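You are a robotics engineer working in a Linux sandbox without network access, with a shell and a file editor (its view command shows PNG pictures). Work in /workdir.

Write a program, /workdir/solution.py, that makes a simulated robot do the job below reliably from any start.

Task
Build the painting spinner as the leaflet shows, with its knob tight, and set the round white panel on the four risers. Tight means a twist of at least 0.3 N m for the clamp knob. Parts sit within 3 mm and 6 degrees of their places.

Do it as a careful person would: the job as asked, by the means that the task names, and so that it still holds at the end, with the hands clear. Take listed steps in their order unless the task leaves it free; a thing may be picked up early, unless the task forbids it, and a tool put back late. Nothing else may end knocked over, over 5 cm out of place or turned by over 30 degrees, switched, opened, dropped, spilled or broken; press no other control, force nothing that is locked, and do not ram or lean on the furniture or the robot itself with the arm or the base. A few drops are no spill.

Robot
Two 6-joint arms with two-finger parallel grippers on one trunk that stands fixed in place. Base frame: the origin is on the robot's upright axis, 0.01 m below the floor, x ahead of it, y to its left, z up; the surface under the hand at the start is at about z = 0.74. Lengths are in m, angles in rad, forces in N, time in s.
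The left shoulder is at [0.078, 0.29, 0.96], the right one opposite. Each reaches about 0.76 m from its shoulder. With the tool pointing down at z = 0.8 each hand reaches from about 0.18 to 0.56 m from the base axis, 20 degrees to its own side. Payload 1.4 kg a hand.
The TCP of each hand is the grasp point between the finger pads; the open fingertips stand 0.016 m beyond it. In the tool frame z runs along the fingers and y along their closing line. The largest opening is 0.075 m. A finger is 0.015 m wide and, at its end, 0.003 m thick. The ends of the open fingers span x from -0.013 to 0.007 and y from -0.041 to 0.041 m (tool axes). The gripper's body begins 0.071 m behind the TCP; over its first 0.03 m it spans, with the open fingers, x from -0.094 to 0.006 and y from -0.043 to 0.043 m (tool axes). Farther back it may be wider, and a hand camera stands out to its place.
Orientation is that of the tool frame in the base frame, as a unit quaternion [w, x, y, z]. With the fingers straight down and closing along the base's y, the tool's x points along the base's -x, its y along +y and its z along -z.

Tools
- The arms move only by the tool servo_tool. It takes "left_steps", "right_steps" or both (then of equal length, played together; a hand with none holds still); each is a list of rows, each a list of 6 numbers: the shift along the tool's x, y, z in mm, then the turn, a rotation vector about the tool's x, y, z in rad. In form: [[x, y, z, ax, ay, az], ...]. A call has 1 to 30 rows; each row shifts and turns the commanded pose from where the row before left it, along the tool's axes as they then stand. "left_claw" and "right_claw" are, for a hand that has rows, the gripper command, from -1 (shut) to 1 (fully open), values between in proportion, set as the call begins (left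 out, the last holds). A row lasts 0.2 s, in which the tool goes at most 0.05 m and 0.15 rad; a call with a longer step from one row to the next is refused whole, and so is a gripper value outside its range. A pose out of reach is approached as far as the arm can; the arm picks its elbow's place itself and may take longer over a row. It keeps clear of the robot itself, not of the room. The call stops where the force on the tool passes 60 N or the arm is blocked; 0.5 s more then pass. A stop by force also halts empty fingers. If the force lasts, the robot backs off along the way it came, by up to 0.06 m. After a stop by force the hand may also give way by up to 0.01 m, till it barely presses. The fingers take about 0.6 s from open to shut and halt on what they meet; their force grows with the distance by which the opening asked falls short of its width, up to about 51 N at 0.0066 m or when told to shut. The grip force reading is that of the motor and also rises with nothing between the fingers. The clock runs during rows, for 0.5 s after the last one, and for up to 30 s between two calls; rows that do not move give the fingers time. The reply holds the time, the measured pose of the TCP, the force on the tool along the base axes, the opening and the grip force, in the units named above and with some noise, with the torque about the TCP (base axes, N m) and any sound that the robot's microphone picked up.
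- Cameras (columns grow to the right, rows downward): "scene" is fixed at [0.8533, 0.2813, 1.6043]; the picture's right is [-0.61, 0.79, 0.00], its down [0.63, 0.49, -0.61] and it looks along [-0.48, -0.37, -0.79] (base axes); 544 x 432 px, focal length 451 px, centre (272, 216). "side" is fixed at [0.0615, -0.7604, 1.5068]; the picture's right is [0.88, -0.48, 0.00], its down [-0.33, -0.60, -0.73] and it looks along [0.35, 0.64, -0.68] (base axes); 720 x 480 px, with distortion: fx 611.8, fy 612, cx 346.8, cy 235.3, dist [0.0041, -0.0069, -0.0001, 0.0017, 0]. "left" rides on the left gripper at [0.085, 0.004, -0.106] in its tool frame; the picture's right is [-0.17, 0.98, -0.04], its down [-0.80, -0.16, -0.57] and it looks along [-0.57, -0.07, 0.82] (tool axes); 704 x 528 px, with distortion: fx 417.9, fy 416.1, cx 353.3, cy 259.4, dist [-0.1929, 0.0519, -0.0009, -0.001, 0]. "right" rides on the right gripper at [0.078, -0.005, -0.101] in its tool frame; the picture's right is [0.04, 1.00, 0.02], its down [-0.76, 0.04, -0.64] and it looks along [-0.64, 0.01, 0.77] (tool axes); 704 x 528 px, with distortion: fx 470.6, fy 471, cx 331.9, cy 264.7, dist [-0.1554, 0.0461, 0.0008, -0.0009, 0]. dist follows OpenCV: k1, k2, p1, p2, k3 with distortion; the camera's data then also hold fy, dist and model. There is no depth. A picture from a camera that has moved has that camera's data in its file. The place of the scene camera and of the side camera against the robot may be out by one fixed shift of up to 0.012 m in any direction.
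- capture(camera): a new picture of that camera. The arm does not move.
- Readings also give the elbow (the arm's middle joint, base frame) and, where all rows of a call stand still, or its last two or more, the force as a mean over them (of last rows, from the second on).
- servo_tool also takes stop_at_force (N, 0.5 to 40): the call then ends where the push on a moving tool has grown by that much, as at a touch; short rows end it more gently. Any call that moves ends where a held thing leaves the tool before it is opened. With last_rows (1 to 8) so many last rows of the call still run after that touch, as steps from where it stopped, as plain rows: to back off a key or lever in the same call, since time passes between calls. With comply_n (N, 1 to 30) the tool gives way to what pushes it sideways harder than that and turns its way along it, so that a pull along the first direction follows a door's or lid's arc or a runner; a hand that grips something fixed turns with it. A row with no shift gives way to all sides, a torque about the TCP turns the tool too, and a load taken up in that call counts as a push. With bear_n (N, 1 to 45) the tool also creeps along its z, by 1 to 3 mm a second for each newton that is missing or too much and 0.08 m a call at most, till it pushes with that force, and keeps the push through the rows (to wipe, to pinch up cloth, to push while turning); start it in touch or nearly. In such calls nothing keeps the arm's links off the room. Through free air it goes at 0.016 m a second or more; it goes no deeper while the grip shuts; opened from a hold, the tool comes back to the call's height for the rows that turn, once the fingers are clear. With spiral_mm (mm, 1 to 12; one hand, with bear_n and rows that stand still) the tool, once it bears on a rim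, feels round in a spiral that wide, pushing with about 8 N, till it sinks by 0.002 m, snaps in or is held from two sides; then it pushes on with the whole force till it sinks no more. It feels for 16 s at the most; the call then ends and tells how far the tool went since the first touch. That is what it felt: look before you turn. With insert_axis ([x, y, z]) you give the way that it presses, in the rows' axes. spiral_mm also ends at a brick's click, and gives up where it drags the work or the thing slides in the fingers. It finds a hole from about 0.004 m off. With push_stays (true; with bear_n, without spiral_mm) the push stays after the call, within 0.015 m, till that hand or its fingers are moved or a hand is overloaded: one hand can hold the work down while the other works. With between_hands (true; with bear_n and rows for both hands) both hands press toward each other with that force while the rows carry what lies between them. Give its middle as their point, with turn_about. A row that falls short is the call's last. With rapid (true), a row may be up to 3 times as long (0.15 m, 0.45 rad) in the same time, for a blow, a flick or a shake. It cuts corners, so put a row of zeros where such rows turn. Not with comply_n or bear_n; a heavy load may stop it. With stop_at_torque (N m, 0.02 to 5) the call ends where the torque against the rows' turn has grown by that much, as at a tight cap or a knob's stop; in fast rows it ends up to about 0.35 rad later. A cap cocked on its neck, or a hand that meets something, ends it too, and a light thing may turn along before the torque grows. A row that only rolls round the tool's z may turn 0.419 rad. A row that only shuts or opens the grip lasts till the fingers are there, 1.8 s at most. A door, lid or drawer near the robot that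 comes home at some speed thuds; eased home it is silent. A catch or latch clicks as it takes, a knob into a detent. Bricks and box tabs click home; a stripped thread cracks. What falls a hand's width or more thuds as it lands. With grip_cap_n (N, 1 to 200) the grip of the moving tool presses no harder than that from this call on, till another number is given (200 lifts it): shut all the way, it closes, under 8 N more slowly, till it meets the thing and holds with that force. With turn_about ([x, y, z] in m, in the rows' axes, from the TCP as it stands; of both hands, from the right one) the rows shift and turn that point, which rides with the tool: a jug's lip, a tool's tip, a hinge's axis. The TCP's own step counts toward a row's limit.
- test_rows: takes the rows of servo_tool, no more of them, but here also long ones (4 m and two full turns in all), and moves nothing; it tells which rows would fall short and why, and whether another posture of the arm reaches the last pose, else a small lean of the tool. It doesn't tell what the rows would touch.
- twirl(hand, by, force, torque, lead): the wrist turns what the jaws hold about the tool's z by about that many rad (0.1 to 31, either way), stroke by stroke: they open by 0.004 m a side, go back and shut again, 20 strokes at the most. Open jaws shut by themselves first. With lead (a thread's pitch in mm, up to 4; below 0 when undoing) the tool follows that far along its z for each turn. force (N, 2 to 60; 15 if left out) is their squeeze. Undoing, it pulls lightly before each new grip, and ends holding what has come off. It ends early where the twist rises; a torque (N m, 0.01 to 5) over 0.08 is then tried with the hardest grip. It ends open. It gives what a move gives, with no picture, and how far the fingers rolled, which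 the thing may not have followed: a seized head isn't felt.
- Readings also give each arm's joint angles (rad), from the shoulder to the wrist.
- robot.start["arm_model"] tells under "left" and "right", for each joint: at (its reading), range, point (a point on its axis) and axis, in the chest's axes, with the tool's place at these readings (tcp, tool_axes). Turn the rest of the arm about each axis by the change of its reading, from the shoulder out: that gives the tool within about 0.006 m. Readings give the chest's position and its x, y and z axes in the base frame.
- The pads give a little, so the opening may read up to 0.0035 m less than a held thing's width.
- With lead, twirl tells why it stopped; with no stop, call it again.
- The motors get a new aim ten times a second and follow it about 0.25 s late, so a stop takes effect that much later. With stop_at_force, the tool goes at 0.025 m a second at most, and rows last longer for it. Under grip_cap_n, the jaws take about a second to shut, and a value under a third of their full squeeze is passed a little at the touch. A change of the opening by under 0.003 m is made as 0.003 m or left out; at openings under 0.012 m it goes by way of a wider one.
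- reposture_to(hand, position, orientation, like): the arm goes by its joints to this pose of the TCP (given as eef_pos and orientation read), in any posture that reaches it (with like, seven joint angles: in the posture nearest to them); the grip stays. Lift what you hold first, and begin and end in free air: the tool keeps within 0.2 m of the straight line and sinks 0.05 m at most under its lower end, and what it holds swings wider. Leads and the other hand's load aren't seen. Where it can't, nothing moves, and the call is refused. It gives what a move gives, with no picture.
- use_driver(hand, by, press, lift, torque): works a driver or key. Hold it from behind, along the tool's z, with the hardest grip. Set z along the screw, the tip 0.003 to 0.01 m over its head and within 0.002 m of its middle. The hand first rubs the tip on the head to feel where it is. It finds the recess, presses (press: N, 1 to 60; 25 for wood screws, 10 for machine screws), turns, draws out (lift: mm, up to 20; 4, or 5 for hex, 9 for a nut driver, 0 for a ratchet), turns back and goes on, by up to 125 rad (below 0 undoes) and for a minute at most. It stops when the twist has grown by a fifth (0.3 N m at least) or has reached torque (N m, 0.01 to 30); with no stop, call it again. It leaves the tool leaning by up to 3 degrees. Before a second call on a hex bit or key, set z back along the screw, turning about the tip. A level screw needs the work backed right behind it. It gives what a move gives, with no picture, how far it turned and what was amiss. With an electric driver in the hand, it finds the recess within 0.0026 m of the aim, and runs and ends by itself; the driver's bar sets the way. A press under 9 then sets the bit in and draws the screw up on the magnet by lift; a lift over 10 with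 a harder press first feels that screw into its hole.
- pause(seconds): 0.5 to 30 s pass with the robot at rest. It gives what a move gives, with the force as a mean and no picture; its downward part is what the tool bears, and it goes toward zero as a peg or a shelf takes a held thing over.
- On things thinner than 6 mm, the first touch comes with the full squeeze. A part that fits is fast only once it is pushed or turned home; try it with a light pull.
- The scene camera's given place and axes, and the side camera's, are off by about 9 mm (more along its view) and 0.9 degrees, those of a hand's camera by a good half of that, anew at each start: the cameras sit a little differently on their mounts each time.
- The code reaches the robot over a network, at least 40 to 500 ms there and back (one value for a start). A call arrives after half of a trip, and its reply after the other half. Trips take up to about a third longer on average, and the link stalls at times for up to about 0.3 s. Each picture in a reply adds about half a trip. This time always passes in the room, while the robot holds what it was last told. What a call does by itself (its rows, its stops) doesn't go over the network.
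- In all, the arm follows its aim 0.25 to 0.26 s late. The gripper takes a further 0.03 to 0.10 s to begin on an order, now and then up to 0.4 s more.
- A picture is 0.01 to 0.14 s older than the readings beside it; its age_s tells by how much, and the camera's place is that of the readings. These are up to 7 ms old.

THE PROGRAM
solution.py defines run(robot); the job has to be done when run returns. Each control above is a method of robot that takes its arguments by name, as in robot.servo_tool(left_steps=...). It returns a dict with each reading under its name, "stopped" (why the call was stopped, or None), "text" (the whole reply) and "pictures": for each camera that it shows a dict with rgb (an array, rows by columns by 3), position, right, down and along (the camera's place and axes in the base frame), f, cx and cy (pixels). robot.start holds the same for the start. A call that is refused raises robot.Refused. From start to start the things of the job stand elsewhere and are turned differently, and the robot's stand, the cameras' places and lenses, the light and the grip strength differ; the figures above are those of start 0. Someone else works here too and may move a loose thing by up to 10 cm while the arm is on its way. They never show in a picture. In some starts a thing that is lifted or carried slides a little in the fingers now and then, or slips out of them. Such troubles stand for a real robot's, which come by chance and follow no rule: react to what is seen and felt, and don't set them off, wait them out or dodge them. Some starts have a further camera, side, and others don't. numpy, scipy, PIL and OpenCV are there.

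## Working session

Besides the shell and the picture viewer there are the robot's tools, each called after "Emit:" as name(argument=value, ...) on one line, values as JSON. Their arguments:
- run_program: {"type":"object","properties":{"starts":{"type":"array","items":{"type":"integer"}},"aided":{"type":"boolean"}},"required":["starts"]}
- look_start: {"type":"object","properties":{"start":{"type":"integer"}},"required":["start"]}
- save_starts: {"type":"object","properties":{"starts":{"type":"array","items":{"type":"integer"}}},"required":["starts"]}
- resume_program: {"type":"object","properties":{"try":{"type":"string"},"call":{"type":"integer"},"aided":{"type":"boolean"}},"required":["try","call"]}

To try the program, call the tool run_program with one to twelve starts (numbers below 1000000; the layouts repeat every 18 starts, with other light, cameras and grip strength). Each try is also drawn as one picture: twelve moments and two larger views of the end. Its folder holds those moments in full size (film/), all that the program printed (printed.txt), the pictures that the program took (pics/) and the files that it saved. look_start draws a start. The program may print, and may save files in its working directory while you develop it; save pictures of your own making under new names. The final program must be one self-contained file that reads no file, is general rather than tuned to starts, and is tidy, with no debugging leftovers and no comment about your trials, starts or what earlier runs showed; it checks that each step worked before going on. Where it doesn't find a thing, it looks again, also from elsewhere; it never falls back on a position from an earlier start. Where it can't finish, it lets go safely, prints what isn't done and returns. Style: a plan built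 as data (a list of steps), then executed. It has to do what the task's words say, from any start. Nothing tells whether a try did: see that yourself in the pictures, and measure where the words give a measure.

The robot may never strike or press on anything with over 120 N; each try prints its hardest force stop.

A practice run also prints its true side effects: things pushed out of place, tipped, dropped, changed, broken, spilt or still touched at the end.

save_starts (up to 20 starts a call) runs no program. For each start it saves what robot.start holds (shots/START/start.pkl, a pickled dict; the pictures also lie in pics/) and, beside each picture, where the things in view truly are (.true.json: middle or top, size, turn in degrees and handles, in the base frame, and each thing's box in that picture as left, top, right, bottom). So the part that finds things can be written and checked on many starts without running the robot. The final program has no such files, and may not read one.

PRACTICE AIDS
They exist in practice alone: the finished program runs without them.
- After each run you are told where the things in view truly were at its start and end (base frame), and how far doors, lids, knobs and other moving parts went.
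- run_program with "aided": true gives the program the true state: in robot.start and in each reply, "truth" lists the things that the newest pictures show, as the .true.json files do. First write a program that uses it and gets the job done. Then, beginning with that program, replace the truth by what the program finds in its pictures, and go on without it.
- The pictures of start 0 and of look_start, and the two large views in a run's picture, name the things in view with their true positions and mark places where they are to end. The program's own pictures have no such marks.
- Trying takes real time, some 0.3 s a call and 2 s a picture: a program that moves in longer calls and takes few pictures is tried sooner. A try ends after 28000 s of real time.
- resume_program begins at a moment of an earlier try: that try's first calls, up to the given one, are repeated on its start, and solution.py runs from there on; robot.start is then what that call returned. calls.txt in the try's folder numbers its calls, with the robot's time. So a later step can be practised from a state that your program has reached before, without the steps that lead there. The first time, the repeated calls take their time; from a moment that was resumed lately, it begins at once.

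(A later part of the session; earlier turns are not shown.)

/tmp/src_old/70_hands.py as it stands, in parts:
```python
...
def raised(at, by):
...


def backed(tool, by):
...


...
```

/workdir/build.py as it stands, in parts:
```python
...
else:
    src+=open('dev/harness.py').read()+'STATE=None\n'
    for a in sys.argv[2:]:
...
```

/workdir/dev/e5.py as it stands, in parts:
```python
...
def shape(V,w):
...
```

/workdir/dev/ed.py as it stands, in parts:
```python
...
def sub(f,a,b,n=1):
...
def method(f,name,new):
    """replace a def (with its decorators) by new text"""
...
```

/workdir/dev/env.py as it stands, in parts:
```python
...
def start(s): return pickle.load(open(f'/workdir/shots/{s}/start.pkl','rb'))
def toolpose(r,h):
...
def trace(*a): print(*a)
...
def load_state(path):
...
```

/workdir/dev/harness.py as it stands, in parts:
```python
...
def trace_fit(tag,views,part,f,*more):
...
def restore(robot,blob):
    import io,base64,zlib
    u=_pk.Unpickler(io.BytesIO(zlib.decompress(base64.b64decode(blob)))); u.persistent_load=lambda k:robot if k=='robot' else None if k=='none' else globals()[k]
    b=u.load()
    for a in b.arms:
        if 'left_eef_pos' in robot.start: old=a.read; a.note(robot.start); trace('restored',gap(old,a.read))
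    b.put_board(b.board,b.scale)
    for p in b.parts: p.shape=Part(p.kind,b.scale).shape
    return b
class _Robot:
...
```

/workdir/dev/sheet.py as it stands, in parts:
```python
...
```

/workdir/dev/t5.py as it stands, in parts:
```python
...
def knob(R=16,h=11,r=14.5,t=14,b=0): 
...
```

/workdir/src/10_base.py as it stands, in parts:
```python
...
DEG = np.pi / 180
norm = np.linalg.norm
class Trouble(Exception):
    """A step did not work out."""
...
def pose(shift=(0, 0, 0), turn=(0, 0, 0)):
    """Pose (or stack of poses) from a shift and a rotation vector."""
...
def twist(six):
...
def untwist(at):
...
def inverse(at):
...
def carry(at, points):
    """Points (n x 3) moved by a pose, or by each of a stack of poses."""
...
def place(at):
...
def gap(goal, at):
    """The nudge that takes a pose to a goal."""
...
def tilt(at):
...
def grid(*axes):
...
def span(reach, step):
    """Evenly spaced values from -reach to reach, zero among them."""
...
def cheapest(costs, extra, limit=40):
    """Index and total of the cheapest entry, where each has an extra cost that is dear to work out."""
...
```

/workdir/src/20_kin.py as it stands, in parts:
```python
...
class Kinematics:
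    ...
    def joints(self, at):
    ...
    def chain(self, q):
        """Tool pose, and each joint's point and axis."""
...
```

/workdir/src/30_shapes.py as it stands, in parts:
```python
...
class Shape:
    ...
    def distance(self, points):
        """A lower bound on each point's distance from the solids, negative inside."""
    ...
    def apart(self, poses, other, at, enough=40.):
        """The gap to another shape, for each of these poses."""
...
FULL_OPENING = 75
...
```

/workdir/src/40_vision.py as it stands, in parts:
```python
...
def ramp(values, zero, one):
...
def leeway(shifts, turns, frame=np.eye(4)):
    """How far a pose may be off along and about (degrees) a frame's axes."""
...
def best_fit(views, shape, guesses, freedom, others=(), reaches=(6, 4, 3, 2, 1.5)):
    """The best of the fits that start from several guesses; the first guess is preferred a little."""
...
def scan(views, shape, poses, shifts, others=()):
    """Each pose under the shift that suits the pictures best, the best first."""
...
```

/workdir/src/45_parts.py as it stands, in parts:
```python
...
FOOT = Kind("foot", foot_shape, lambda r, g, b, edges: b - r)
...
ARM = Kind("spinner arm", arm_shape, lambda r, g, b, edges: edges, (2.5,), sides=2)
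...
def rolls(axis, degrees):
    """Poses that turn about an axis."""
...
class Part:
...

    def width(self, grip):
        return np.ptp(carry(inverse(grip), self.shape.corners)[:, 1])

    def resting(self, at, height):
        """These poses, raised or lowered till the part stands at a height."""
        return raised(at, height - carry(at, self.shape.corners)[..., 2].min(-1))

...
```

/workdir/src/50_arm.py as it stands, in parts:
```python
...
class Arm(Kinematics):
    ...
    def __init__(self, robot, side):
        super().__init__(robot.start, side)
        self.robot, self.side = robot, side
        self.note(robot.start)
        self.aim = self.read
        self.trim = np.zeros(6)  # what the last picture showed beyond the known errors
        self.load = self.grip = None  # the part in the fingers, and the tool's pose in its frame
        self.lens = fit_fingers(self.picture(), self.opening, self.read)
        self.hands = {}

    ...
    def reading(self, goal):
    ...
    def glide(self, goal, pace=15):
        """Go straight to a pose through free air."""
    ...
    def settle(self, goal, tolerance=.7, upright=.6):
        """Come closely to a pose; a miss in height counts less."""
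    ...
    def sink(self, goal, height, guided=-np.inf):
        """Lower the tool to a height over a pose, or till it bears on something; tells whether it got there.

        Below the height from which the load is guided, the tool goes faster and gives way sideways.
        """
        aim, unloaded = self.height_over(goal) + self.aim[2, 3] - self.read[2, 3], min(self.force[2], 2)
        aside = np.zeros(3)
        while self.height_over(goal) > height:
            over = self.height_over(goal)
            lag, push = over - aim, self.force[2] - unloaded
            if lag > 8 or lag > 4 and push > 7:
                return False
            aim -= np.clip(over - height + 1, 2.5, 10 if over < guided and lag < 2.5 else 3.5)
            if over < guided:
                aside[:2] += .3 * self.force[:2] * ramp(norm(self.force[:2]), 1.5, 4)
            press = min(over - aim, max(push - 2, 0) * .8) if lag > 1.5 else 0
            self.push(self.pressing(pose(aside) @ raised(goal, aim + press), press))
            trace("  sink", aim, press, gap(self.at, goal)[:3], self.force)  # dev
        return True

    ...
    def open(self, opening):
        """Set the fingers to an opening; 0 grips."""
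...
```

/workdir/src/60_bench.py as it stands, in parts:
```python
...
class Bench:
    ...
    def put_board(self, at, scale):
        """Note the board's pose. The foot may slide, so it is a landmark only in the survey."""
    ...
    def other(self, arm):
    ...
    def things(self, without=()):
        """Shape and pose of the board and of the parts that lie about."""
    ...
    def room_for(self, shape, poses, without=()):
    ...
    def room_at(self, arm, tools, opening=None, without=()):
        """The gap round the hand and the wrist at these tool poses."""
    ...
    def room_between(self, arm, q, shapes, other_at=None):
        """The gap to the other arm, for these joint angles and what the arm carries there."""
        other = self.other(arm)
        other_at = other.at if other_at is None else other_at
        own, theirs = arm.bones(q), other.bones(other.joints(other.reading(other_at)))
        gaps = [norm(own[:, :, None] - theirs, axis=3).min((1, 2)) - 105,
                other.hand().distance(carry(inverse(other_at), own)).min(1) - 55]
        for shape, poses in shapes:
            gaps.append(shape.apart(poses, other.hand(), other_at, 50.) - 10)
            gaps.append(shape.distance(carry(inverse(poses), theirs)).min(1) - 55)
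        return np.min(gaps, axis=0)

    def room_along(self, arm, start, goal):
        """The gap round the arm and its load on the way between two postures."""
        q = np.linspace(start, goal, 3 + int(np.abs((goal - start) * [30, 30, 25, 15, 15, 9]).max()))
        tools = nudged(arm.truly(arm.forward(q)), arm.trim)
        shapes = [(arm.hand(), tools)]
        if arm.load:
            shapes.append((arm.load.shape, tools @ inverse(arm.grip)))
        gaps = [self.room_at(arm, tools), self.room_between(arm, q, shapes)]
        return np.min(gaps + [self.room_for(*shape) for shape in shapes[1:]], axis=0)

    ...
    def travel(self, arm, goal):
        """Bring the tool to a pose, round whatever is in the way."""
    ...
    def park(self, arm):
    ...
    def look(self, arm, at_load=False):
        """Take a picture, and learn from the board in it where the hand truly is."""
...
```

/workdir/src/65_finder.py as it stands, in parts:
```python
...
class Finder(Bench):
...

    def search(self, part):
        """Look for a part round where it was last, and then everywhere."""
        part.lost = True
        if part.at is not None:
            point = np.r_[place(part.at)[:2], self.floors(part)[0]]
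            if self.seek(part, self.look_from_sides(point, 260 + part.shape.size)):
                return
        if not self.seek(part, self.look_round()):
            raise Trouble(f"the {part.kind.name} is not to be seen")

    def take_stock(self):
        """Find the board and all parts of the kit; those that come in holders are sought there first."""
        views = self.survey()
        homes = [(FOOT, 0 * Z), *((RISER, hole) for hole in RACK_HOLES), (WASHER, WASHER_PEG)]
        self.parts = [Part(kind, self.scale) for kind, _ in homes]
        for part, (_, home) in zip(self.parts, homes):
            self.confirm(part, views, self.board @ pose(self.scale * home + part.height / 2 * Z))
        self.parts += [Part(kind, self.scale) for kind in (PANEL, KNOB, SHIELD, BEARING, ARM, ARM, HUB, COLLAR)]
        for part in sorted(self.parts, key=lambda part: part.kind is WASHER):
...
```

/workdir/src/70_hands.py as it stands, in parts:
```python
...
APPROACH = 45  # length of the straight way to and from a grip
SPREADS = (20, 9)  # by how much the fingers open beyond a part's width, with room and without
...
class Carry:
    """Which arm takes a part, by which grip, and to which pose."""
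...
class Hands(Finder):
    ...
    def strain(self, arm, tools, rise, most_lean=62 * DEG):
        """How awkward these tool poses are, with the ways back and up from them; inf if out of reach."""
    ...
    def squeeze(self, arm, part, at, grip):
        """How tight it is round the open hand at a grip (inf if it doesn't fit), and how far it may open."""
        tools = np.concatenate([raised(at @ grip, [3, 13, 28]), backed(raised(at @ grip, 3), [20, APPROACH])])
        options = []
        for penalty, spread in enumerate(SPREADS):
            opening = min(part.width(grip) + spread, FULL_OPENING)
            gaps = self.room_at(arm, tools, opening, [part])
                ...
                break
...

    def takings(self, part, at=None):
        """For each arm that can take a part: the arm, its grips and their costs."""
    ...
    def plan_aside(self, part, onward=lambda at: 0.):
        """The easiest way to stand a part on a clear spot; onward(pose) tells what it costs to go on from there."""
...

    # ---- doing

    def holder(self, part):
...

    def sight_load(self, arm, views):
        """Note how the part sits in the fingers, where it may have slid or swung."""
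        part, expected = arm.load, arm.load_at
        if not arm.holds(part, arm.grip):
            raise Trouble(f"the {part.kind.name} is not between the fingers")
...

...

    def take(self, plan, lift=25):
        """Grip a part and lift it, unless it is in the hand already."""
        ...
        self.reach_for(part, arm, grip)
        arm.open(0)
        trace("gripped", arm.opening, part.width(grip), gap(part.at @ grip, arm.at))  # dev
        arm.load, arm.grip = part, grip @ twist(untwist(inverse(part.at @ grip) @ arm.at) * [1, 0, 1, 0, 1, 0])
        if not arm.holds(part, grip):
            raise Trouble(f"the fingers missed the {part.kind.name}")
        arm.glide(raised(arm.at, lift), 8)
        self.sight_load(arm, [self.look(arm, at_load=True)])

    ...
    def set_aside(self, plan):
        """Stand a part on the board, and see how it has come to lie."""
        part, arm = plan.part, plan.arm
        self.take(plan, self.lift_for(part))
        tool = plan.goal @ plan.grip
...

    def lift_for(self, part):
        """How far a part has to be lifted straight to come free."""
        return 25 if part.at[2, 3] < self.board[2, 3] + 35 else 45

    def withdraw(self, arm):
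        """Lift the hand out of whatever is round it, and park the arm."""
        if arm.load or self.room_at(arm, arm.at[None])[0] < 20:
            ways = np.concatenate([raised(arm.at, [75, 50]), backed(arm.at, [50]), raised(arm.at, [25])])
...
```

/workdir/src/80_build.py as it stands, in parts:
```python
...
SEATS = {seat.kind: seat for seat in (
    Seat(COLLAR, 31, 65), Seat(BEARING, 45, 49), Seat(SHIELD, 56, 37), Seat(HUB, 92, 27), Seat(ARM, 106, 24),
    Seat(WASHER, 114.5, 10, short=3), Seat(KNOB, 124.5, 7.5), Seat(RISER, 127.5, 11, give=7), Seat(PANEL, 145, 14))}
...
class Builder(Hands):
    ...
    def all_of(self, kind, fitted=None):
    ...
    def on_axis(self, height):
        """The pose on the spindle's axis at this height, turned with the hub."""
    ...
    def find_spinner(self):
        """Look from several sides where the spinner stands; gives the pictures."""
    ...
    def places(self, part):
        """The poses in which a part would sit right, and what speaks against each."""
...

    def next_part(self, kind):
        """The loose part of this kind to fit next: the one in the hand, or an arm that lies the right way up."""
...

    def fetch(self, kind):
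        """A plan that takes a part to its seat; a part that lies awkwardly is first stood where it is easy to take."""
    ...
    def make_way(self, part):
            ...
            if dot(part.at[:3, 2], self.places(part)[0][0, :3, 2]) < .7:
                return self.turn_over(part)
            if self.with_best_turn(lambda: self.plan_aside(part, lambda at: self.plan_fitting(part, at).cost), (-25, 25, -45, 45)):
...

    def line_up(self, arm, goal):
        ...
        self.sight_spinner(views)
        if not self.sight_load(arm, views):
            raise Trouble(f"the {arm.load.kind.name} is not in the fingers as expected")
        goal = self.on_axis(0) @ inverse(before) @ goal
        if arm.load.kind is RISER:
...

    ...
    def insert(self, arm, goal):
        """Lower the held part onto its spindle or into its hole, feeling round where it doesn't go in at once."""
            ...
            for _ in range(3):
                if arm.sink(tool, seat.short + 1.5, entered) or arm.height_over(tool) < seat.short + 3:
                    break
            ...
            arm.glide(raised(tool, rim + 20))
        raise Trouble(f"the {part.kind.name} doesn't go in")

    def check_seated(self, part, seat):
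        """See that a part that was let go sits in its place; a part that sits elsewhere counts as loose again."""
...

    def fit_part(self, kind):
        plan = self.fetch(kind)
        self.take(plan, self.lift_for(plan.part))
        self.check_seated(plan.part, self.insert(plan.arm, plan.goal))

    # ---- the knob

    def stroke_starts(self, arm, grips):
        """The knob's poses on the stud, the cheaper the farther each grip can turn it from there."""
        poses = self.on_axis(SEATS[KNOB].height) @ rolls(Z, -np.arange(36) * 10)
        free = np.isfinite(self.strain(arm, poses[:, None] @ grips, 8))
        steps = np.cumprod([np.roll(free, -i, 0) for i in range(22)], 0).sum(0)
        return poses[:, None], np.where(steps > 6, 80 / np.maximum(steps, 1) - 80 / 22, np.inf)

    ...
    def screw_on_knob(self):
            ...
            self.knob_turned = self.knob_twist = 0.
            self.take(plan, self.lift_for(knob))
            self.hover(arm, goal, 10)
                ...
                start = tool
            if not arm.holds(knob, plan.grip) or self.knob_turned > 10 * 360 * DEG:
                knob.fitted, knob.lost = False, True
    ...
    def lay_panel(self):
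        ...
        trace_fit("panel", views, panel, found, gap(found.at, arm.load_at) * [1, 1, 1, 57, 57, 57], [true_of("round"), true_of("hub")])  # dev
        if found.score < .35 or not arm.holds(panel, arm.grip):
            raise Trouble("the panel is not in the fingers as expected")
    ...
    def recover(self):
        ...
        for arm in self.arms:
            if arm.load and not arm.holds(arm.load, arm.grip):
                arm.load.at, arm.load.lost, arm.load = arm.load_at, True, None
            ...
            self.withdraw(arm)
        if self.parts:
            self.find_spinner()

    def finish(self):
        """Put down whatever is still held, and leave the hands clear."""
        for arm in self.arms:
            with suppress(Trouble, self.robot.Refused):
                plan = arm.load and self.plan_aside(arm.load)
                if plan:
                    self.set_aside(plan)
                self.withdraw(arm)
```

```bash
cd /workdir && cat > dev/tr <<'E'
#!/bin/bash
# tr RUN FROM TO [exclude]
awk -v a=${2:-0} -v b=${3:-99999} '$1>=a && $1<=b' /workdir/runs/$1/trace.txt | grep -v " view \|  spot${4:+\|$4}" | sed 's/  */ /g; s/\[ /[/g; s/ \]/]/g; s/-0\. /0 /g; s/\b0\.\([0-9]\)/.\1/g; s/ t[0-9]* / /' | cut -c1-${W:-170}
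E
chmod +x dev/tr; dev/tr 018_start2 42 215 "tie\| foot "; echo; dev/tr 018_start13 195 260 "tie\| foot "
```

```text
48 fit#7 found panel sc .68 n725 [528.2 -452.7 816.8] tilt .1
48 fit#8 found clamp knob sc .50 n419 [342.4 -125.7 749.6] tilt .0
48 fit#9 found drip shield sc .72 n920 [630.6 256.3 762.3] tilt .0
48 fit#10 found ball bearing sc .61 n583 [356.1 182.9 762.9] tilt .0
48 fit#11 found spinner arm sc .65 n1552 [529.9 76. 763.5] tilt 179.8
48 fit#12 found spinner arm sc .67 n1675 [531.9 -1.9 763.2] tilt .1
48 fit#13 found hub sc .42 n1432 [505.4 261.3 787.1] tilt .1
48 fit#14 found spacer collar sc .63 n579 [665.2 123.8 764.9] tilt .0
48 CHECKPOINT find the parts wall 91 cpu 37
48 take spacer collar left 4.01 lean 48.00 48.00
53 fit#15 confirm spacer collar sc .58 n118 [666.1 121.6 764.9] tilt .0 [.94 -2.18 -.04 0. 0. 0.]
59 gripped 26.00 27.04 [-.62 -.2 .92 0 -.01 -0.]
61 fit#16 held spacer collar sc .63 n71 [665.8 121. 784.6] tilt .4 [-1.11 -.03 .52 -.21 -.01 .23]
66 fit#17 held spacer collar sc .60 n86 [534.9 -137.1 872.7] tilt 1.3 [.71 -.27 -1. -.02 .28 .02]
70 hover [.28 -.31 68.92] 63.54 co(526 -137 855 y170 t1) fo(526 -138 797 y-88 t0)
71 sink 65.01 0 [-.09 -.61 66.32] [.2 -.4 .7]
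72 sink 61.51 0 [.04 -.4 63.54] [-.2 .1 0.]
73 sink 58.01 .00 [.31 .1 59.14] [-1.1 1.1 1.]
74 sink 54.51 0 [.04 -.9 55.44] [-1.6 1. -.6]
75 sink 51.01 0 [-.02 -1.3 52.34] [-.3 .5 -1.]
76 sink 41.01 0 [.61 -.09 43.46] [-.3 -.1 .7]
77 sink 31.01 .00 [.14 -1.19 32.36] [-1. 1.1 0.]
78 sink 21.01 0 [.05 -1.08 22.82] [.2 .4 -.1]
79 sink 11.01 .00 [-.13 -1.48 13.32] [-.1 .5 1.]
80 sink 1.01 .00 [.34 -1.18 1.52] [-1.3 .4 .3]
81 sink -1.49 0 [.56 -1.98 -1.39] [-2.7 2.4 2.3]
85 fit#18 seated spacer collar sc .62 n162 [534.1 -139.5 787.3] tilt .1 [.1 -.08 -.11 .02 -.06 0.] ['co(526 -138 785 y170 t0)']
85 CHECKPOINT put the spacer collar on the spindle wall 148 cpu 39
85 take ball bearing right 1.46 lean 32.01 32.00
90 fit#19 confirm ball bearing sc .52 n227 [356.3 183.1 762.9] tilt .0 [.11 .12 -.03 0 0. -.01]
94 gripped 36.00 37.10 [.04 -.51 -.5 0. 0 0.]
96 fit#20 held ball bearing sc .54 n184 [355.5 182.6 782.1] tilt .9 [-.84 .19 1.14 -.05 .46 .03]
102 fit#21 held ball bearing sc .65 n245 [529. -138.1 871.2] tilt .5 [.13 .01 -.24 -.15 -.14 .1]
108 hover [.99 -.38 51.68] 47.90 be(526 -138 850 y-131 t1) fo(526 -138 797 y-88 t0)
109 sink 48.25 0 [.32 .23 48.25] [.7 -.1 .9]
110 sink 44.75 0 [1.34 .32 45.44] [0. .8 -.2]
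111 sink 41.25 0 [.48 -.1 41.83] [.6 -.1 0.]
112 sink 37.75 0 [.6 .39 39.12] [-.4 .4 -.6]
113 sink 34.25 0 [.54 .68 34.89] [-.2 -.3 -.5]
114 sink 24.25 0 [.63 .64 25.24] [-.2 -.6 .1]
115 sink 14.25 0 [1.01 .39 15.29] [.7 .4 .5]
116 sink 4.25 0 [.8 .45 4.54] [-.6 -.7 .1]
117 sink .21 0 [.92 .02 1.43] [-.3 .7 -.5]
121 fit#22 seated ball bearing sc .61 n389 [534.4 -139.8 801.2] tilt .5 [-.23 -.04 .14 .13 .43 0.] ['be(526 -138 799 y-132 t0)']
121 CHECKPOINT put the ball bearing on the collar wall 193 cpu 41
121 take drip shield left 3.52 lean 48.02 48.00
125 fit#23 confirm drip shield sc .63 n182 [631.7 256.6 762.2] tilt .0 [1.13 .28 -.04 0. 0 .05]
130 gripped 52.50 54.44 [-.86 -.22 .67 0. 0. -.01]
132 fit#24 held drip shield sc .77 n122 [633.5 257.2 782.8] tilt .3 [-.99 -.2 1.67 -.22 .14 .25]
139 fit#25 held drip shield sc .67 n201 [537.9 -138.3 872.2] tilt .3 [.57 -.24 -.83 .03 .15 -.03]
145 hover [.21 -.48 39.34] 36.17 sh(527 -138 849 y147 t0) fo(526 -138 797 y-88 t0)
146 sink 36.08 0 [-1.24 -.3 35.12] [-2.1 2.1 -1.1]
147 sink 32.58 0 [-1.22 .01 33.73] [.5 -.3 -.2]
148 sink 29.08 0 [-1.19 -.47 29.84] [-.5 .1 .7]
149 sink 25.58 0 [-1.05 -.46 26.23] [.1 .4 1.2]
150 sink 15.58 0 [-.91 -.34 15.09] [-2. 2.2 1.3]
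151 sink 5.58 0 [-.64 .1 7.22] [-.5 -1. -.4]
152 sink -1.13 .00 [-.47 -.67 -.1] [-.7 1.3 1.3]
156 fit#26 seated drip shield sc .71 n321 [534.6 -139.4 811.7] tilt .2 [.13 -.14 -.08 -.17 -.05 0.] ['sh(526 -138 809 y147 t0)']
156 CHECKPOINT put the drip shield on the bearing wall 237 cpu 44
156 take hub left 4.08 lean 47.98 48.00
162 fit#27 confirm hub sc .38 n320 [506.3 261.4 787.] tilt .1 [.87 .12 -.08 0. 0. .01]
167 gripped 50.30 50.83 [-.5 .01 .57 0. 0 -.01]
169 fit#28 held hub sc .37 n197 [504.7 262.2 805.3] tilt 1.0 [-1.53 -.2 2.52 .18 -.15 .14]
174 fit#29 held hub sc .34 n397 [528.5 -134.6 891.6] tilt 1.7 [1.03 -.23 -1.31 0 .49 .02]
178 hover [-.12 -.28 31.6] 26.39 hu(527 -137 876 y-120 t0) fo(526 -138 797 y-88 t0)
179 sink 27.73 0 [.3 -.96 28.7] [1.3 0. -1.6]
180 sink 24.23 0 [.16 -.93 23.04] [.5 -1.6 1.7]
181 sink 20.73 0 [.37 -.62 21.73] [-3.9 2.8 2.4]
182 sink 17.23 0 [-.02 -1.03 20.91] [-4. 2.5 7.]
183 sink 13.73 5.04 [.39 -.62 20.72] [-3.3 2.1 8.]
183 blocked [.39 -.62 20.72] hu(526 -138 867 y-120 t1) fo(526 -138 797 y-88 t0)
187 fit#30 held hub sc .33 n394 [536.1 -138.6 891.3] tilt .5 [1. .15 -1.45 -.5 -.17 .31]
193 hover [1.34 -2.04 31.48] 26.39 hu(528 -140 875 y-120 t1) fo(526 -138 797 y-88 t0)
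194 sink 27.66 0 [-1.34 1.72 25.46] [2. -2. -2.2]
195 sink 24.16 0 [-1.64 1.02 24.16] [1.7 -1. -2.]
196 sink 20.66 0 [-1.44 -.25 21.79] [1.6 -1.2 -2.3]
197 sink 17.16 0 [-1.01 .56 20.4] [-.5 -.7 -1.2]
198 sink 13.66 .00 [-.98 .37 17.09] [-.2 -.5 -1.3]
199 sink 10.16 .00 [-.83 .38 13.08] [-.6 .5 -.8]
200 sink 6.66 .24 [-1.19 .29 9.68] [.5 0. -.5]
201 sink 3.16 .48 [-.45 .91 6.88] [.2 .2 -1.4]
202 sink -.34 .00 [-.68 .21 1.32] [-1.2 1. -2.]
206 rotor .32 668 [-1.31 -2.07 .94 .01 .02 .14] hu(526 -138 844 y-120 t0)
206 fit#31 seated hub sc .26 n660 [535. -136.7 847.9] tilt .8 [-.19 -.32 .9 .55 .55 -.2] ['hu(526 -138 844 y-120 t0)']
214 rotor .44 1153 [-.49 -.01 -.01 .01 0 -.55] hu(526 -138 844 y-120 t0)
214 fit#32 seated hub sc .47 n1152 [535.2 -139.8 846.8] tilt .2 [-.04 -.02 -.26 -.15 .13 -.02] ['hu(526 -138 844 y-120 t0)']
214 CHECKPOINT put the hub on the spindle wall 321 cpu 49
214 take spinner arm right 1.53 lean 16.09 16.00

198 gripped 22.10 22.97 [-1.42 -.86 .11 0 0. 0.]
200 fit#33 held spinner arm sc .60 n185 [470. 82.2 775.3] tilt .3 [-1.8 -.5 .47 .13 .15 .67]
206 rotor .42 446 [-.03 .52 .76 -.02 -.01 -.15] hu(508 -71 835 y160 t0)
206 TROUBLE lay an arm in the hub, notch up the spinner arm is not between the fingers ['fit_part', 'insert', 'line_up', 'sight_load']
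206 CHECKPOINT trouble wall 316 cpu 59
216 rotor .26 1158 [-.03 -.11 .56 -.01 -.01 .11] hu(508 -71 835 y160 t0)
259 fit#34 found spinner arm sc .40 n1020 [315.8 233. 761.7] tilt 89.9
259 fetch spinner arm inf inf
```

```bash
cd /workdir && cat >> dev/env.py <<'E'
def servo(run):
    out=[]
    with open(f'/workdir/runs/{run}/servo.pkl','rb') as f:
        while True:
            try: out.append(pickle.load(f))
            except EOFError: return out
E
cat > dev/sv.py <<'E'
exec(open('/workdir/dev/env.py').read())
for c,k,r in servo(sys.argv[1]):
    if int(sys.argv[2])<=c<=int(sys.argv[3]):
        h='left' if 'left_steps' in k else 'right'
        print(c,r['time_s'],h[0],len(k[h+'_steps']),{a[-4:]:round(x,2) for a,x in k.items() if 'steps' not in a} or '','w',r['left_width'],r['right_width'],r[h+'_grasp_force'],(np.array(r[h+'_eef_pos'])*1e3).round().astype(int),r[h+'_ft_force'])
E
export OMP_NUM_THREADS=1; python dev/sv.py 018_start13 196 208; python dev/sv.py 018_start2 220 236; dev/tr 018_start2 215 250;  ls runs/018_start2/views | tr '\n' ' ' | cut -c 400-560; python dev/v.py 018_start13 200p 205p 206p 216
```

```text
196 346.5 r 3  w 0.07 0.0428 0.1 [413  89 771] [-1.5, -1.6, 0.4]
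197 347.6 r 2  w 0.07 0.0428 0.0 [413  89 766] [0.4, 0.8, 3.4]
198 349.1 r 3 {'claw': -1.0} w 0.07 0.0221 59.7 [414  89 766] [2.0, 1.7, 2.5]
199 350.9 r 5  w 0.07 0.0221 59.3 [414  88 786] [-0.7, 1.0, -1.3]
201 354.0 r 9  w 0.07 0.0221 59.5 [461 -53 952] [1.9, 1.9, -0.2]
202 355.1 r 2  w 0.07 0.0221 58.9 [462 -54 908] [0.2, 0.2, -0.1]
203 356.6 l 3 {'claw': 1.0} w 0.075 0.0221 0.1 [306 344 987] [-1.0, -0.7, -0.5]
204 361.5 l 20  w 0.075 0.0221 0.1 [499 146 987] [-1.1, -0.9, -0.9]
207 364.5 r 3 {'claw': -0.01} w 0.075 0.0371 0.1 [463 -53 908] [-1.7, -1.8, 0.4]
208 368.0 r 14  w 0.075 0.0371 0.0 [ 310 -345  985] [0.9, 0.6, 0.4]
220 355.4 r 3  w 0.0712 0.043 0.1 [448 -21 796] [-2.5, -1.2, 0.2]
221 356.7 r 3  w 0.0712 0.043 0.1 [454 -20 776] [-2.2, -1.3, 0.5]
222 357.8 r 2  w 0.0712 0.043 0.0 [455 -20 771] [-1.9, -0.9, 1.3]
223 359.3 r 3 {'claw': -1.0} w 0.0712 0.0227 60.3 [456 -19 771] [-1.2, -1.4, 0.5]
224 361.0 r 5  w 0.0712 0.0227 60.0 [455 -20 791] [-0.5, -0.5, -1.5]
226 363.9 r 8  w 0.0712 0.0227 60.4 [366 -83 943] [1.6, 1.7, -1.4]
227 366.6 r 10  w 0.0712 0.0227 60.1 [ 491 -202  913] [-1.9, 0.5, -1.3]
228 367.9 l 3 {'claw': 1.0} w 0.075 0.0227 0.0 [306 345 989] [1.1, 0.4, 0.8]
229 371.9 l 16  w 0.075 0.0227 0.1 [ 310  -20 1069] [-0.6, 0.5, -1.0]
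232 374.7 r 3 {'claw': 0.01} w 0.075 0.0377 0.0 [ 490 -202  912] [2.0, 0.7, -0.2]
233 378.5 r 15  w 0.075 0.0377 0.0 [ 309 -345  989] [1.3, 0.6, 1.0]
234 382.4 l 16  w 0.075 0.0377 0.1 [304 344 988] [1.3, -0.1, -0.1]
235 383.9 r 3 {'claw': 1.0} w 0.075 0.0747 0.1 [ 308 -345  989] [1.4, -0.1, 0.8]
236 386.4 r 9  w 0.075 0.0747 0.0 [ 418 -155  986] [-2.1, -1.3, -0.5]
218 fit#33 confirm spinner arm sc .61 n343 [535.1 0 763.2] tilt .1 [3.12 1.82 -.02 0. 0 0.]
223 gripped 22.70 23.46 [-.15 -1.05 .88 0. 0 -0.]
225 fit#34 held spinner arm sc .60 n140 [532.8 -1.4 782.7] tilt .4 [1.79 -1.17 -.45 .31 -.23 1.04]
231 foot .72 370 [-.03 .29 .83]
231 rotor .41 477 [-.52 -.28 .19 -.02 -.01 .05] hu(526 -138 844 y-120 t0)
231 tie right .58 260 [-.06 .19 .66 0. -.09 -.1]
231 tie left .52 828 [.46 -.72 -.05 -.03 -.3 .01]
231 TROUBLE lay an arm in the hub, notch up the spinner arm is not between the fingers ['fit_part', 'insert', 'line_up', 'sight_load']
231 CHECKPOINT trouble wall 346 cpu 51
241 foot .52 651 [.04 -.28 .42]
241 rotor .30 1156 [-.42 -.34 .1 .01 0. -.18] hu(526 -138 844 y-120 t0)
241 tie right .43 751 [-.06 -.47 .1 .16 -.12 .01]
241 tie right .38 750 [.38 .69 -.37 .23 -.06 .03]
241 tie right .36 741 [-.16 -.14 .18 .21 -.23 -.01]
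7.pkl 0205.pkl 0206.pkl 0210.pkl 0212.pkl 0214.pkl 0218.pkl 0225.pkl 0230.pkl 0231.pkl 0237.pkl 0239.pkl 0241.pkl 0243.pkl 0245.pkl 0247.pkl 0249.pkl 0251.pkl 02
```

View /tmp/a.png

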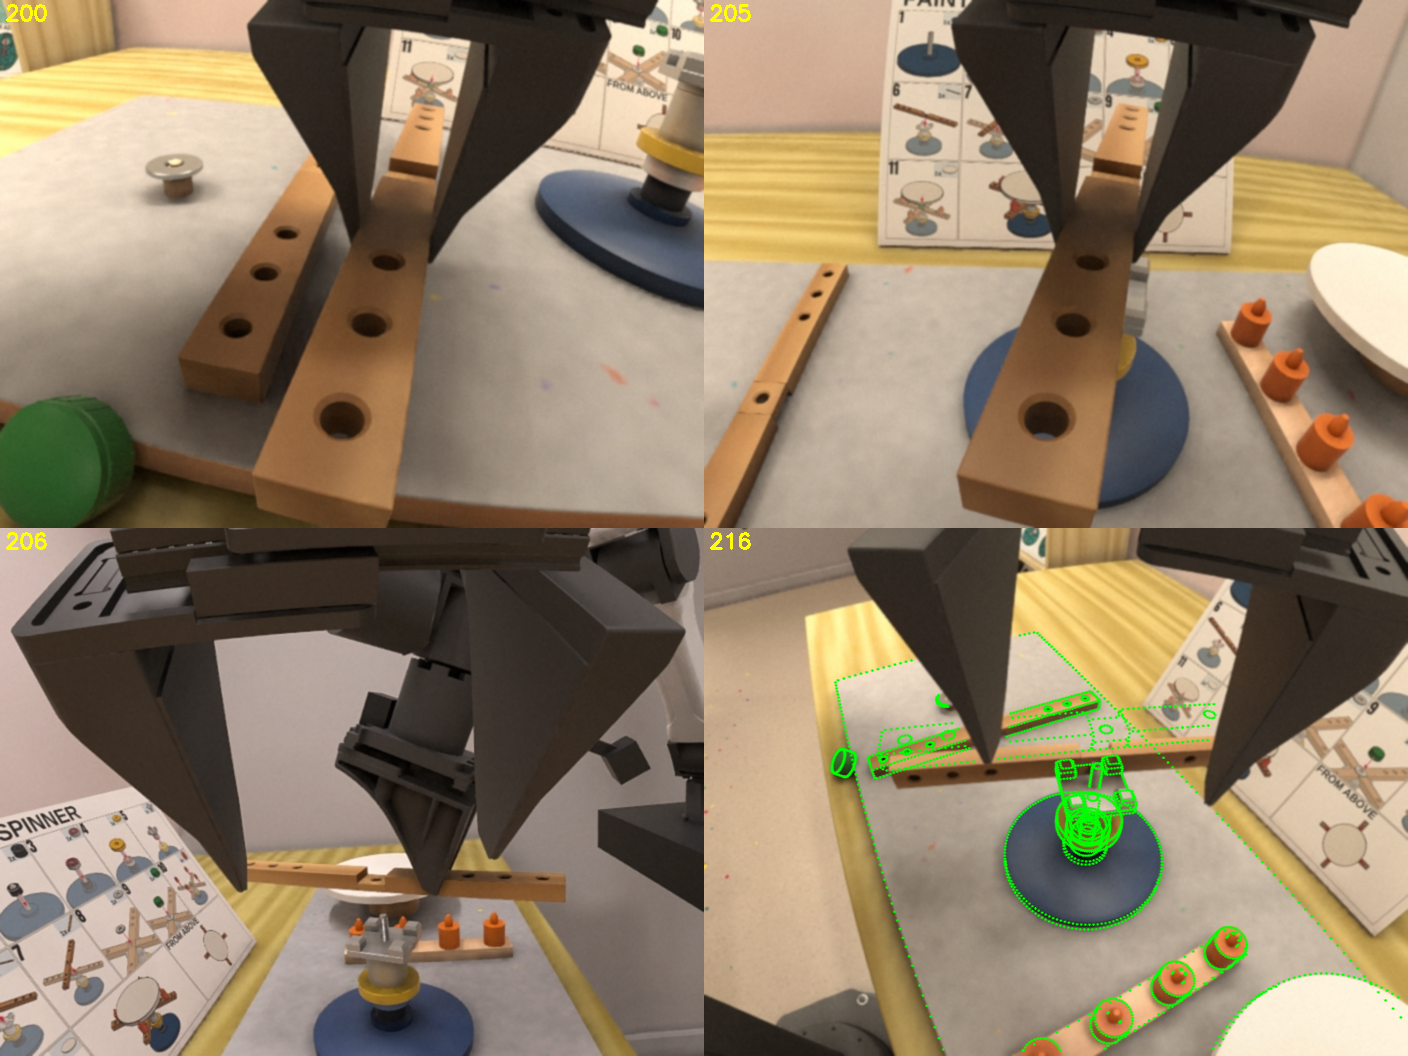

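```bash
cd /workdir && cat > /tmp/k.py <<'E'
exec(open('/workdir/dev/env.py').read())
for run,s in (('018_start2',2),('018_start13',13)):
  b=load_state(run+'/states/'+sorted(os.listdir(f'runs/{run}/states'))[0]); st=start(s)
  for a in b.arms:
    h=a.side; aim=toolpose(st,h); D=[]
    for c,k,r in servo(run):
        if h+'_steps' not in k: continue
        for row in k[h+'_steps']: aim=aim@twist(np.array(row))
        read=toolpose(r,h); q=a.joints(read); tool,pts,ax=a.chain(q)
        tau=np.cross(ax,place(tool)-pts)/1000@r[h+'_ft_force']+ax@r[h+'_moment']
        D.append((q-a.joints(aim),tau))
    D=np.array(D)
    print(run,h,len(D),'K',np.array([np.polyfit(D[:,0,i],D[:,1,i],1)[0] for i in range(6)]).round(),'r',np.array([np.corrcoef(D[:,0,i],D[:,1,i])[0,1] for i in range(6)]),'sd',D[:,0].std(0)/DEG,'mean',D[:,0].mean(0)/DEG,D[:,1].std(0))
E
OMP_NUM_THREADS=1 python /tmp/k.py
```

```text
018_start2 right 148 K [  1.  -4.  12. -11.  -1.   3.] r [ 0.01 -0.09  0.2  -0.21 -0.08  0.39] sd [0.17 0.34 0.5  0.45 0.34 0.4 ] mean [ 0.24 -0.07  0.05  0.21  0.18  0.29] [0.19 0.3  0.51 0.4  0.08 0.05]
018_start2 left 171 K [ 9. 16.  5. -0. -4.  2.] r [ 0.1   0.17  0.11 -0.01 -0.2   0.22] sd [0.16 0.45 0.71 0.75 0.25 0.36] mean [ 0.1  -0.07  0.26  0.1   0.02  0.18] [0.25 0.77 0.6  0.39 0.08 0.05]
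018_start13 right 76 K [-4.  6. -4.  3.  1.  4.] r [-0.04  0.09 -0.08  0.07  0.06  0.35] sd [0.15 0.37 0.65 0.5  0.29 0.3 ] mean [ 0.16 -0.17  0.24 -0.07  0.19  0.19] [0.24 0.42 0.54 0.38 0.09 0.05]
018_start13 left 105 K [ 3.  1.  4. 11. -2.  2.] r [ 0.03  0.01  0.06  0.33 -0.09  0.24] sd [0.14 0.27 0.49 0.66 0.27 0.28] mean [-0.06 -0.11  0.08  0.25  0.04  0.01] [0.27 0.56 0.58 0.39 0.09 0.04]
```

```bash
cd /workdir && rm -f .gitignore; mkdir -p hist && cp -r src hist/018 && cat > /tmp/e.py <<'E'
exec(open('/workdir/dev/ed.py').read())
f='src/50_arm.py'
method(f,'holds','''
    def holds(self, width=None):
        """Whether the shut fingers have something between them, of this width if one is given."""
        return self.opening > .7 and (width is None or -4.5 < self.opening - width < 2)
''')
sub(f,"10 if over < guided and lag < 2.5 else 3.5","10 if over < guided - 8 and lag < 3 else 3.5")
sub(f,'''        self.lens = fit_fingers''','''        self.grip_is_bad = False
        self.lens = fit_fingers''')
f='src/45_parts.py'
method(f,'width','''
    def width(self, grip):
        """The width between the fingers, which lie along one of the part's axes or on its round side."""
        sizes = np.ptp(self.shape.corners, axis=0)
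        return sizes[np.abs(grip[:3, 1]).argmax()]
''')
f='src/60_bench.py'
sub(f,'''            gaps.append(shape.distance(carry(inverse(poses), theirs)).min(1) - 55)
''','''            gaps.append(shape.distance(carry(inverse(poses), theirs)).min(1) - 55)
            if other.load:
                gaps.append(shape.apart(poses, other.load.shape, other_at @ inverse(other.grip)))
''')
f='src/70_hands.py'
sub(f,'''        options = []
        for penalty''','''        skin, options = carry(inverse(grip), part.shape.skin), []
        if arm.hand(FULL_OPENING).distance(skin).min() < 4:
            return np.inf, part.width(grip) + SPREADS[1]
        for penalty''')
sub(f,'if not arm.holds(part, arm.grip):','if not arm.holds():')
sub(f,'''        arm.load, arm.grip = part, grip @ twist(untwist(inverse(part.at @ grip) @ arm.at) * [1, 0, 1, 0, 1, 0])
        if not arm.holds(part, grip):
            raise Trouble(f"the fingers missed the {part.kind.name}")
''','')
sub(f,'''        arm.open(0)
        trace("gripped", arm.opening, part.width(grip), gap(part.at @ grip, arm.at))  # dev
''','''        self.close_on(part, arm, grip)
''')
sub(f,'''    def take(self''','''    def close_on(self, part, arm, grip):
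        arm.open(0)
        trace("gripped", arm.opening, part.width(grip), gap(part.at @ grip, arm.at))  # dev
        if not arm.holds(part.width(grip)):
            part.lost = not self.holder(part)
            raise Trouble(f"the fingers missed the {part.kind.name}")
        arm.load, arm.grip_is_bad = part, False
        arm.grip = grip @ twist(untwist(inverse(part.at @ grip) @ arm.at) * [1, 0, 1, 0, 1, 0])

    def take(self''')
sub(f,'''    # ---- doing
''','''    def plan_pass(self, part, seats):
        """How one hand can pass a part to the other, so that it is then the right way up for these seats."""
        poses = pose(self.random.uniform((300, -80, 170), (450, 80, 290), (2500, 3)) + self.board[2, 3] * Z,
                     Rotation.from_quat(self.random.normal(size=(2500, 4))).as_rotvec())
        poses = poses[(self.room_for(part.shape, poses, [part]) > 30) & (part.shape.apart(poses, self.TRUNK, np.eye(4)) > 20)]
        wanted = part.grips()[0].reshape(-1, 4, 4)
        wanted = wanted[tilt(seats[0] @ wanted) > 130 * DEG]
        best = Carry(), Carry()
        for giver, grips, costs in self.takings(part):
            taker = self.other(giver)
            giving = costs + self.strain(giver, poses[:, None] @ grips, 0, 100 * DEG)
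            taking = (self.strain(taker, poses[:, None] @ wanted, 0, 100 * DEG)
                      + self.strain(taker, seats[:, None] @ wanted, 45).min(0).clip(0, 5))
            side_by_side = norm(place(grips)[:, None] - place(wanted), axis=2) > 80
            rows = np.argsort(giving.min(1) + taking.min(1))[:60]

            def tightness(row, i, j):
                at = poses[rows[row]]
                tools = backed(at @ wanted[j], [0, APPROACH])
                hand, q = taker.hand(part.width(wanted[j]) + SPREADS[0]), taker.joints(taker.reading(tools))
                room = min(self.room_between(taker, q, [], at @ grips[i]).min(),
                           hand.apart(tools, giver.hand(45), at @ grips[i]).min(),
                           self.room_at(giver, (at @ grips[i])[None], 45, [part])[0])
                return 3 * ramp(room, 40, 15) + self.squeeze(taker, part, at, wanted[j])[0] if room > 15 else np.inf

            index, cost = cheapest(giving[rows, :, None] + taking[rows, None] + np.where(side_by_side, 0, np.inf), tightness, 400)
            if cost < best[0].cost:
                at = poses[rows[index[0]]]
                best = Carry(cost, part, giver, grips[index[1]], at), Carry(cost, part, taker, wanted[index[2]], at)
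        return best

    # ---- doing
''')
sub(f,'''    def lift_for(self''','''    def turn_over(self, part, seats):
        """Turn a part the right way up by passing it from one hand to the other."""
        giving, taking = self.plan_pass(part, seats)
        if not giving:
            raise Trouble(f"there is no way to turn the {part.kind.name} over")
        giver, taker = giving.arm, taking.arm
        self.take(giving)
        self.park(taker)
        self.travel(giver, giving.goal @ giver.grip)
        taker.open(part.width(taking.grip) + SPREADS[0])
        self.travel(taker, backed(giver.load_at @ taking.grip, APPROACH))
        views, expected = [self.look(taker, at_load=True)], giver.load_at
        guess = scan(views, part.shape, [expected], grid(*[span(8, 1)] * 3))[0]
        found = best_fit(views, part.shape, [expected, guess], leeway(4, 1.5), (), (14, 10, 6, 4, 3, 2))
        trace_fit("passed", views, part, found, gap(found.at, expected) * [1, 1, 1, 57, 57, 57])  # dev
        part.at = found.at if found.score > .3 else expected
        taker.glide(backed(part.at @ taking.grip, 25))
        taker.settle(part.at @ taking.grip, 1)
        self.close_on(part, taker, taking.grip)
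        giver.load = None
        giver.open(giver.opening + SPREADS[0])
        giver.glide(backed(giver.at, APPROACH))
        self.park(giver)
        self.sight_load(taker, [self.look(taker, at_load=True)])

    def lift_for(self''')
sub(f,'def take(self, plan, lift=25):','def take(self, plan):')
sub(f,'arm.glide(raised(arm.at, lift), 8)','arm.glide(raised(arm.at, self.lift_for(part)), 8)')
sub(f,'self.take(plan, self.lift_for(part))','self.take(plan)')
method(f,'lift_for','''
    def lift_for(self, part):
        """How far a part has to be lifted straight to come free."""
        lifts = np.arange(25, 90, 10)
        free = self.room_for(part.shape, raised(part.at, lifts), [part]) > 6
        return lifts[free.argmax()]
''')
f='src/80_build.py'
sub(f,'self.take(plan, self.lift_for(knob))','self.take(plan)')
method(f,'fit_part','''
    def fit_part(self, kind):
        """Bring a part to its seat, unless it has slipped into it by itself."""
        self.next_part(kind)
        for part in self.all_of(kind, False):
            seats = self.places(part)[0]
            misses = norm(gap(seats, part.at) * [1, 1, 1, 20, 20, 10], axis=1)
            if misses.min() < 4 and not self.holder(part):
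                return self.check_seated(part, seats[misses.argmin()])
        plan = self.fetch(kind)
        self.take(plan)
        return self.check_seated(plan.part, self.insert(plan.arm, plan.goal))
''')
sub(f,'return self.turn_over(part)','return self.turn_over(part, self.places(part)[0])')
sub(f,'''        if not self.sight_load(arm, views):
''','''        if not self.sight_load(arm, views):
            arm.grip_is_bad = True
''')
sub(f,'''        raise Trouble(f"the {part.kind.name} doesn't go in")''','''        arm.grip_is_bad = True
        raise Trouble(f"the {part.kind.name} doesn't go in")''')
sub(f,'arm.sink(tool, seat.short + 1.5, entered)','arm.sink(tool, seat.short + 1.5, rim - 1)')
sub(f,'arm.holds(knob, plan.grip)','arm.holds(knob.width(plan.grip))')
sub(f,'not arm.holds(panel, arm.grip)','not arm.holds(panel.height)')
sub(f,'not arm.holds(arm.load, arm.grip)','not arm.holds()')
sub(f,'''        if self.parts:
            self.find_spinner()
''','''        if self.parts:
            self.find_spinner()
        for arm in self.arms:
            if arm.load and arm.grip_is_bad:
                self.put_down(arm)

    def put_down(self, arm):
        plan = self.plan_aside(arm.load)
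        if plan:
            self.set_aside(plan)
''')
sub(f,'''                plan = arm.load and self.plan_aside(arm.load)
                if plan:
                    self.set_aside(plan)
''','''                if arm.load:
                    self.put_down(arm)
''')
sub(f,'''    def next_part(self''','''    def search(self, part):
        """A part that was lost near the spinner may have fallen onto it."""
        if part.kind is not FOOT and part.at is not None and norm((place(part.at) - place(self.on_axis(0)))[:2]) < 160:
            part.lost = True
            views, seat = self.find_spinner(), SEATS[part.kind]
            poses = self.places(part)[0][::24 if part.kind.sides == 24 else 1]
            if part.kind is ARM:
                poses = (poses[:, None, None] @ rolls(Z, span(9, 3))[:, None] @ rolls(X, (0, 90))).reshape(-1, 4, 4)
            shifts = grid(span(12, 2), span(12, 2), np.arange(0, seat.rim + 4, 2))
            guesses = scan(views, part.shape, poses, shifts, self.things())[:3]
            found = best_fit(views, part.shape, guesses, leeway(3, 6), self.things())
            trace_fit("fallen", views, part, found)  # dev
            if found.evidence > .3 and found.witnesses >= 2:
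                part.at, part.lost = found.at, False
                return
        super().search(part)

    def next_part(self''')
sub('dev/harness.py',"    b.put_board(b.board,b.scale)\n","    b.put_board(b.board,b.scale)\n    for a in b.arms: a.__dict__.setdefault('grip_is_bad',False)\n")
E
python /tmp/e.py && ls runs/018_start2/states runs/018_start13/states && python build.py dev runs/018_start2/states/214.pkl
```

```text
runs/018_start13/states:
115.pkl
151.pkl
190.pkl
206.pkl
48.pkl
82.pkl

runs/018_start2/states:
121.pkl
156.pkl
214.pkl
231.pkl
286.pkl
338.pkl
390.pkl
442.pkl
48.pkl
494.pkl
85.pkl
2358 lines 243016 chars
```

Emit:
resume_program(try="018_start2", call=214, aided=true)

```text
start 2: the program ran to its end; ended at 713 s after 196 calls; force stops 0; side effects: none; picture: runs/019_start2/film.png
truly, at the start (base frame, m): spacer collar middle [0.655, 0.125, 0.762], turned 162.0 degrees; ball bearing middle [0.346, 0.183, 0.76], turned -62.0 degrees; drip shield middle [0.62, 0.257, 0.759], turned 168.0 degrees; spinner hub middle [0.495, 0.262, 0.784], turned -108.0 degrees; wide washer middle [0.477, 0.134, 0.769], turned 72.0 degrees; spinner arm middle [0.523, -0.001, 0.761], turned -165.0 degrees; spinner arm middle [0.521, 0.077, 0.761], turned -176.0 degrees; panel riser middle [0.413, -0.283, 0.783], turned 58.0 degrees; panel riser middle [0.467, -0.281, 0.783], turned -175.0 degrees; panel riser middle [0.52, -0.28, 0.783], turned 61.0 degrees; panel riser middle [0.574, -0.278, 0.783], turned -140.0 degrees; round painting panel middle [0.52, -0.451, 0.813], turned -126.0 degrees; clamp knob middle [0.334, -0.125, 0.746], turned 71.0 degrees; spinner foot middle [0.526, -0.138, 0.797], turned -88.0 degrees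; spinner work board middle [0.516, -0.138, 0.773], turned -88.0 degrees
truly, at the end (base frame, m): spacer collar middle [0.526, -0.138, 0.785], turned 170.0 degrees; ball bearing middle [0.526, -0.138, 0.799], turned -132.0 degrees; drip shield middle [0.526, -0.138, 0.809], turned 147.0 degrees; spinner hub middle [0.526, -0.138, 0.844], turned -121.0 degrees; wide washer middle [0.527, -0.139, 0.866], turned 42.0 degrees; spinner arm middle [0.526, -0.138, 0.858], turned -121.0 degrees; spinner arm middle [0.526, -0.138, 0.858], turned 149.0 degrees; panel riser middle [0.413, -0.283, 0.783], turned 58.0 degrees; panel riser middle [0.467, -0.281, 0.783], turned -175.0 degrees; panel riser middle [0.52, -0.28, 0.783], turned 61.0 degrees; panel riser middle [0.574, -0.278, 0.783], turned -140.0 degrees; round painting panel middle [0.52, -0.451, 0.813], turned -126.0 degrees; clamp knob middle [0.334, -0.125, 0.746], turned 71.0 degrees; spinner work board middle [0.516, -0.138, 0.773], turned -88.0 degrees; spinner foot middle [0.526, -0.138, 0.797], turned -88.0 degrees
Could not yet screw the clamp knob tight: the clamp knob is not where it was
Could not yet screw the clamp knob tight: the clamp knob is not where it was
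Could not yet screw the clamp knob tight: the clamp knob is not where it was
Could not yet screw the clamp knob tight: the clamp knob is not where it was
Could not yet screw the clamp knob tight: the clamp knob is not where it was
Could not yet screw the clamp knob tight: the clamp knob is not where it was
Not done screw the clamp knob tight
```

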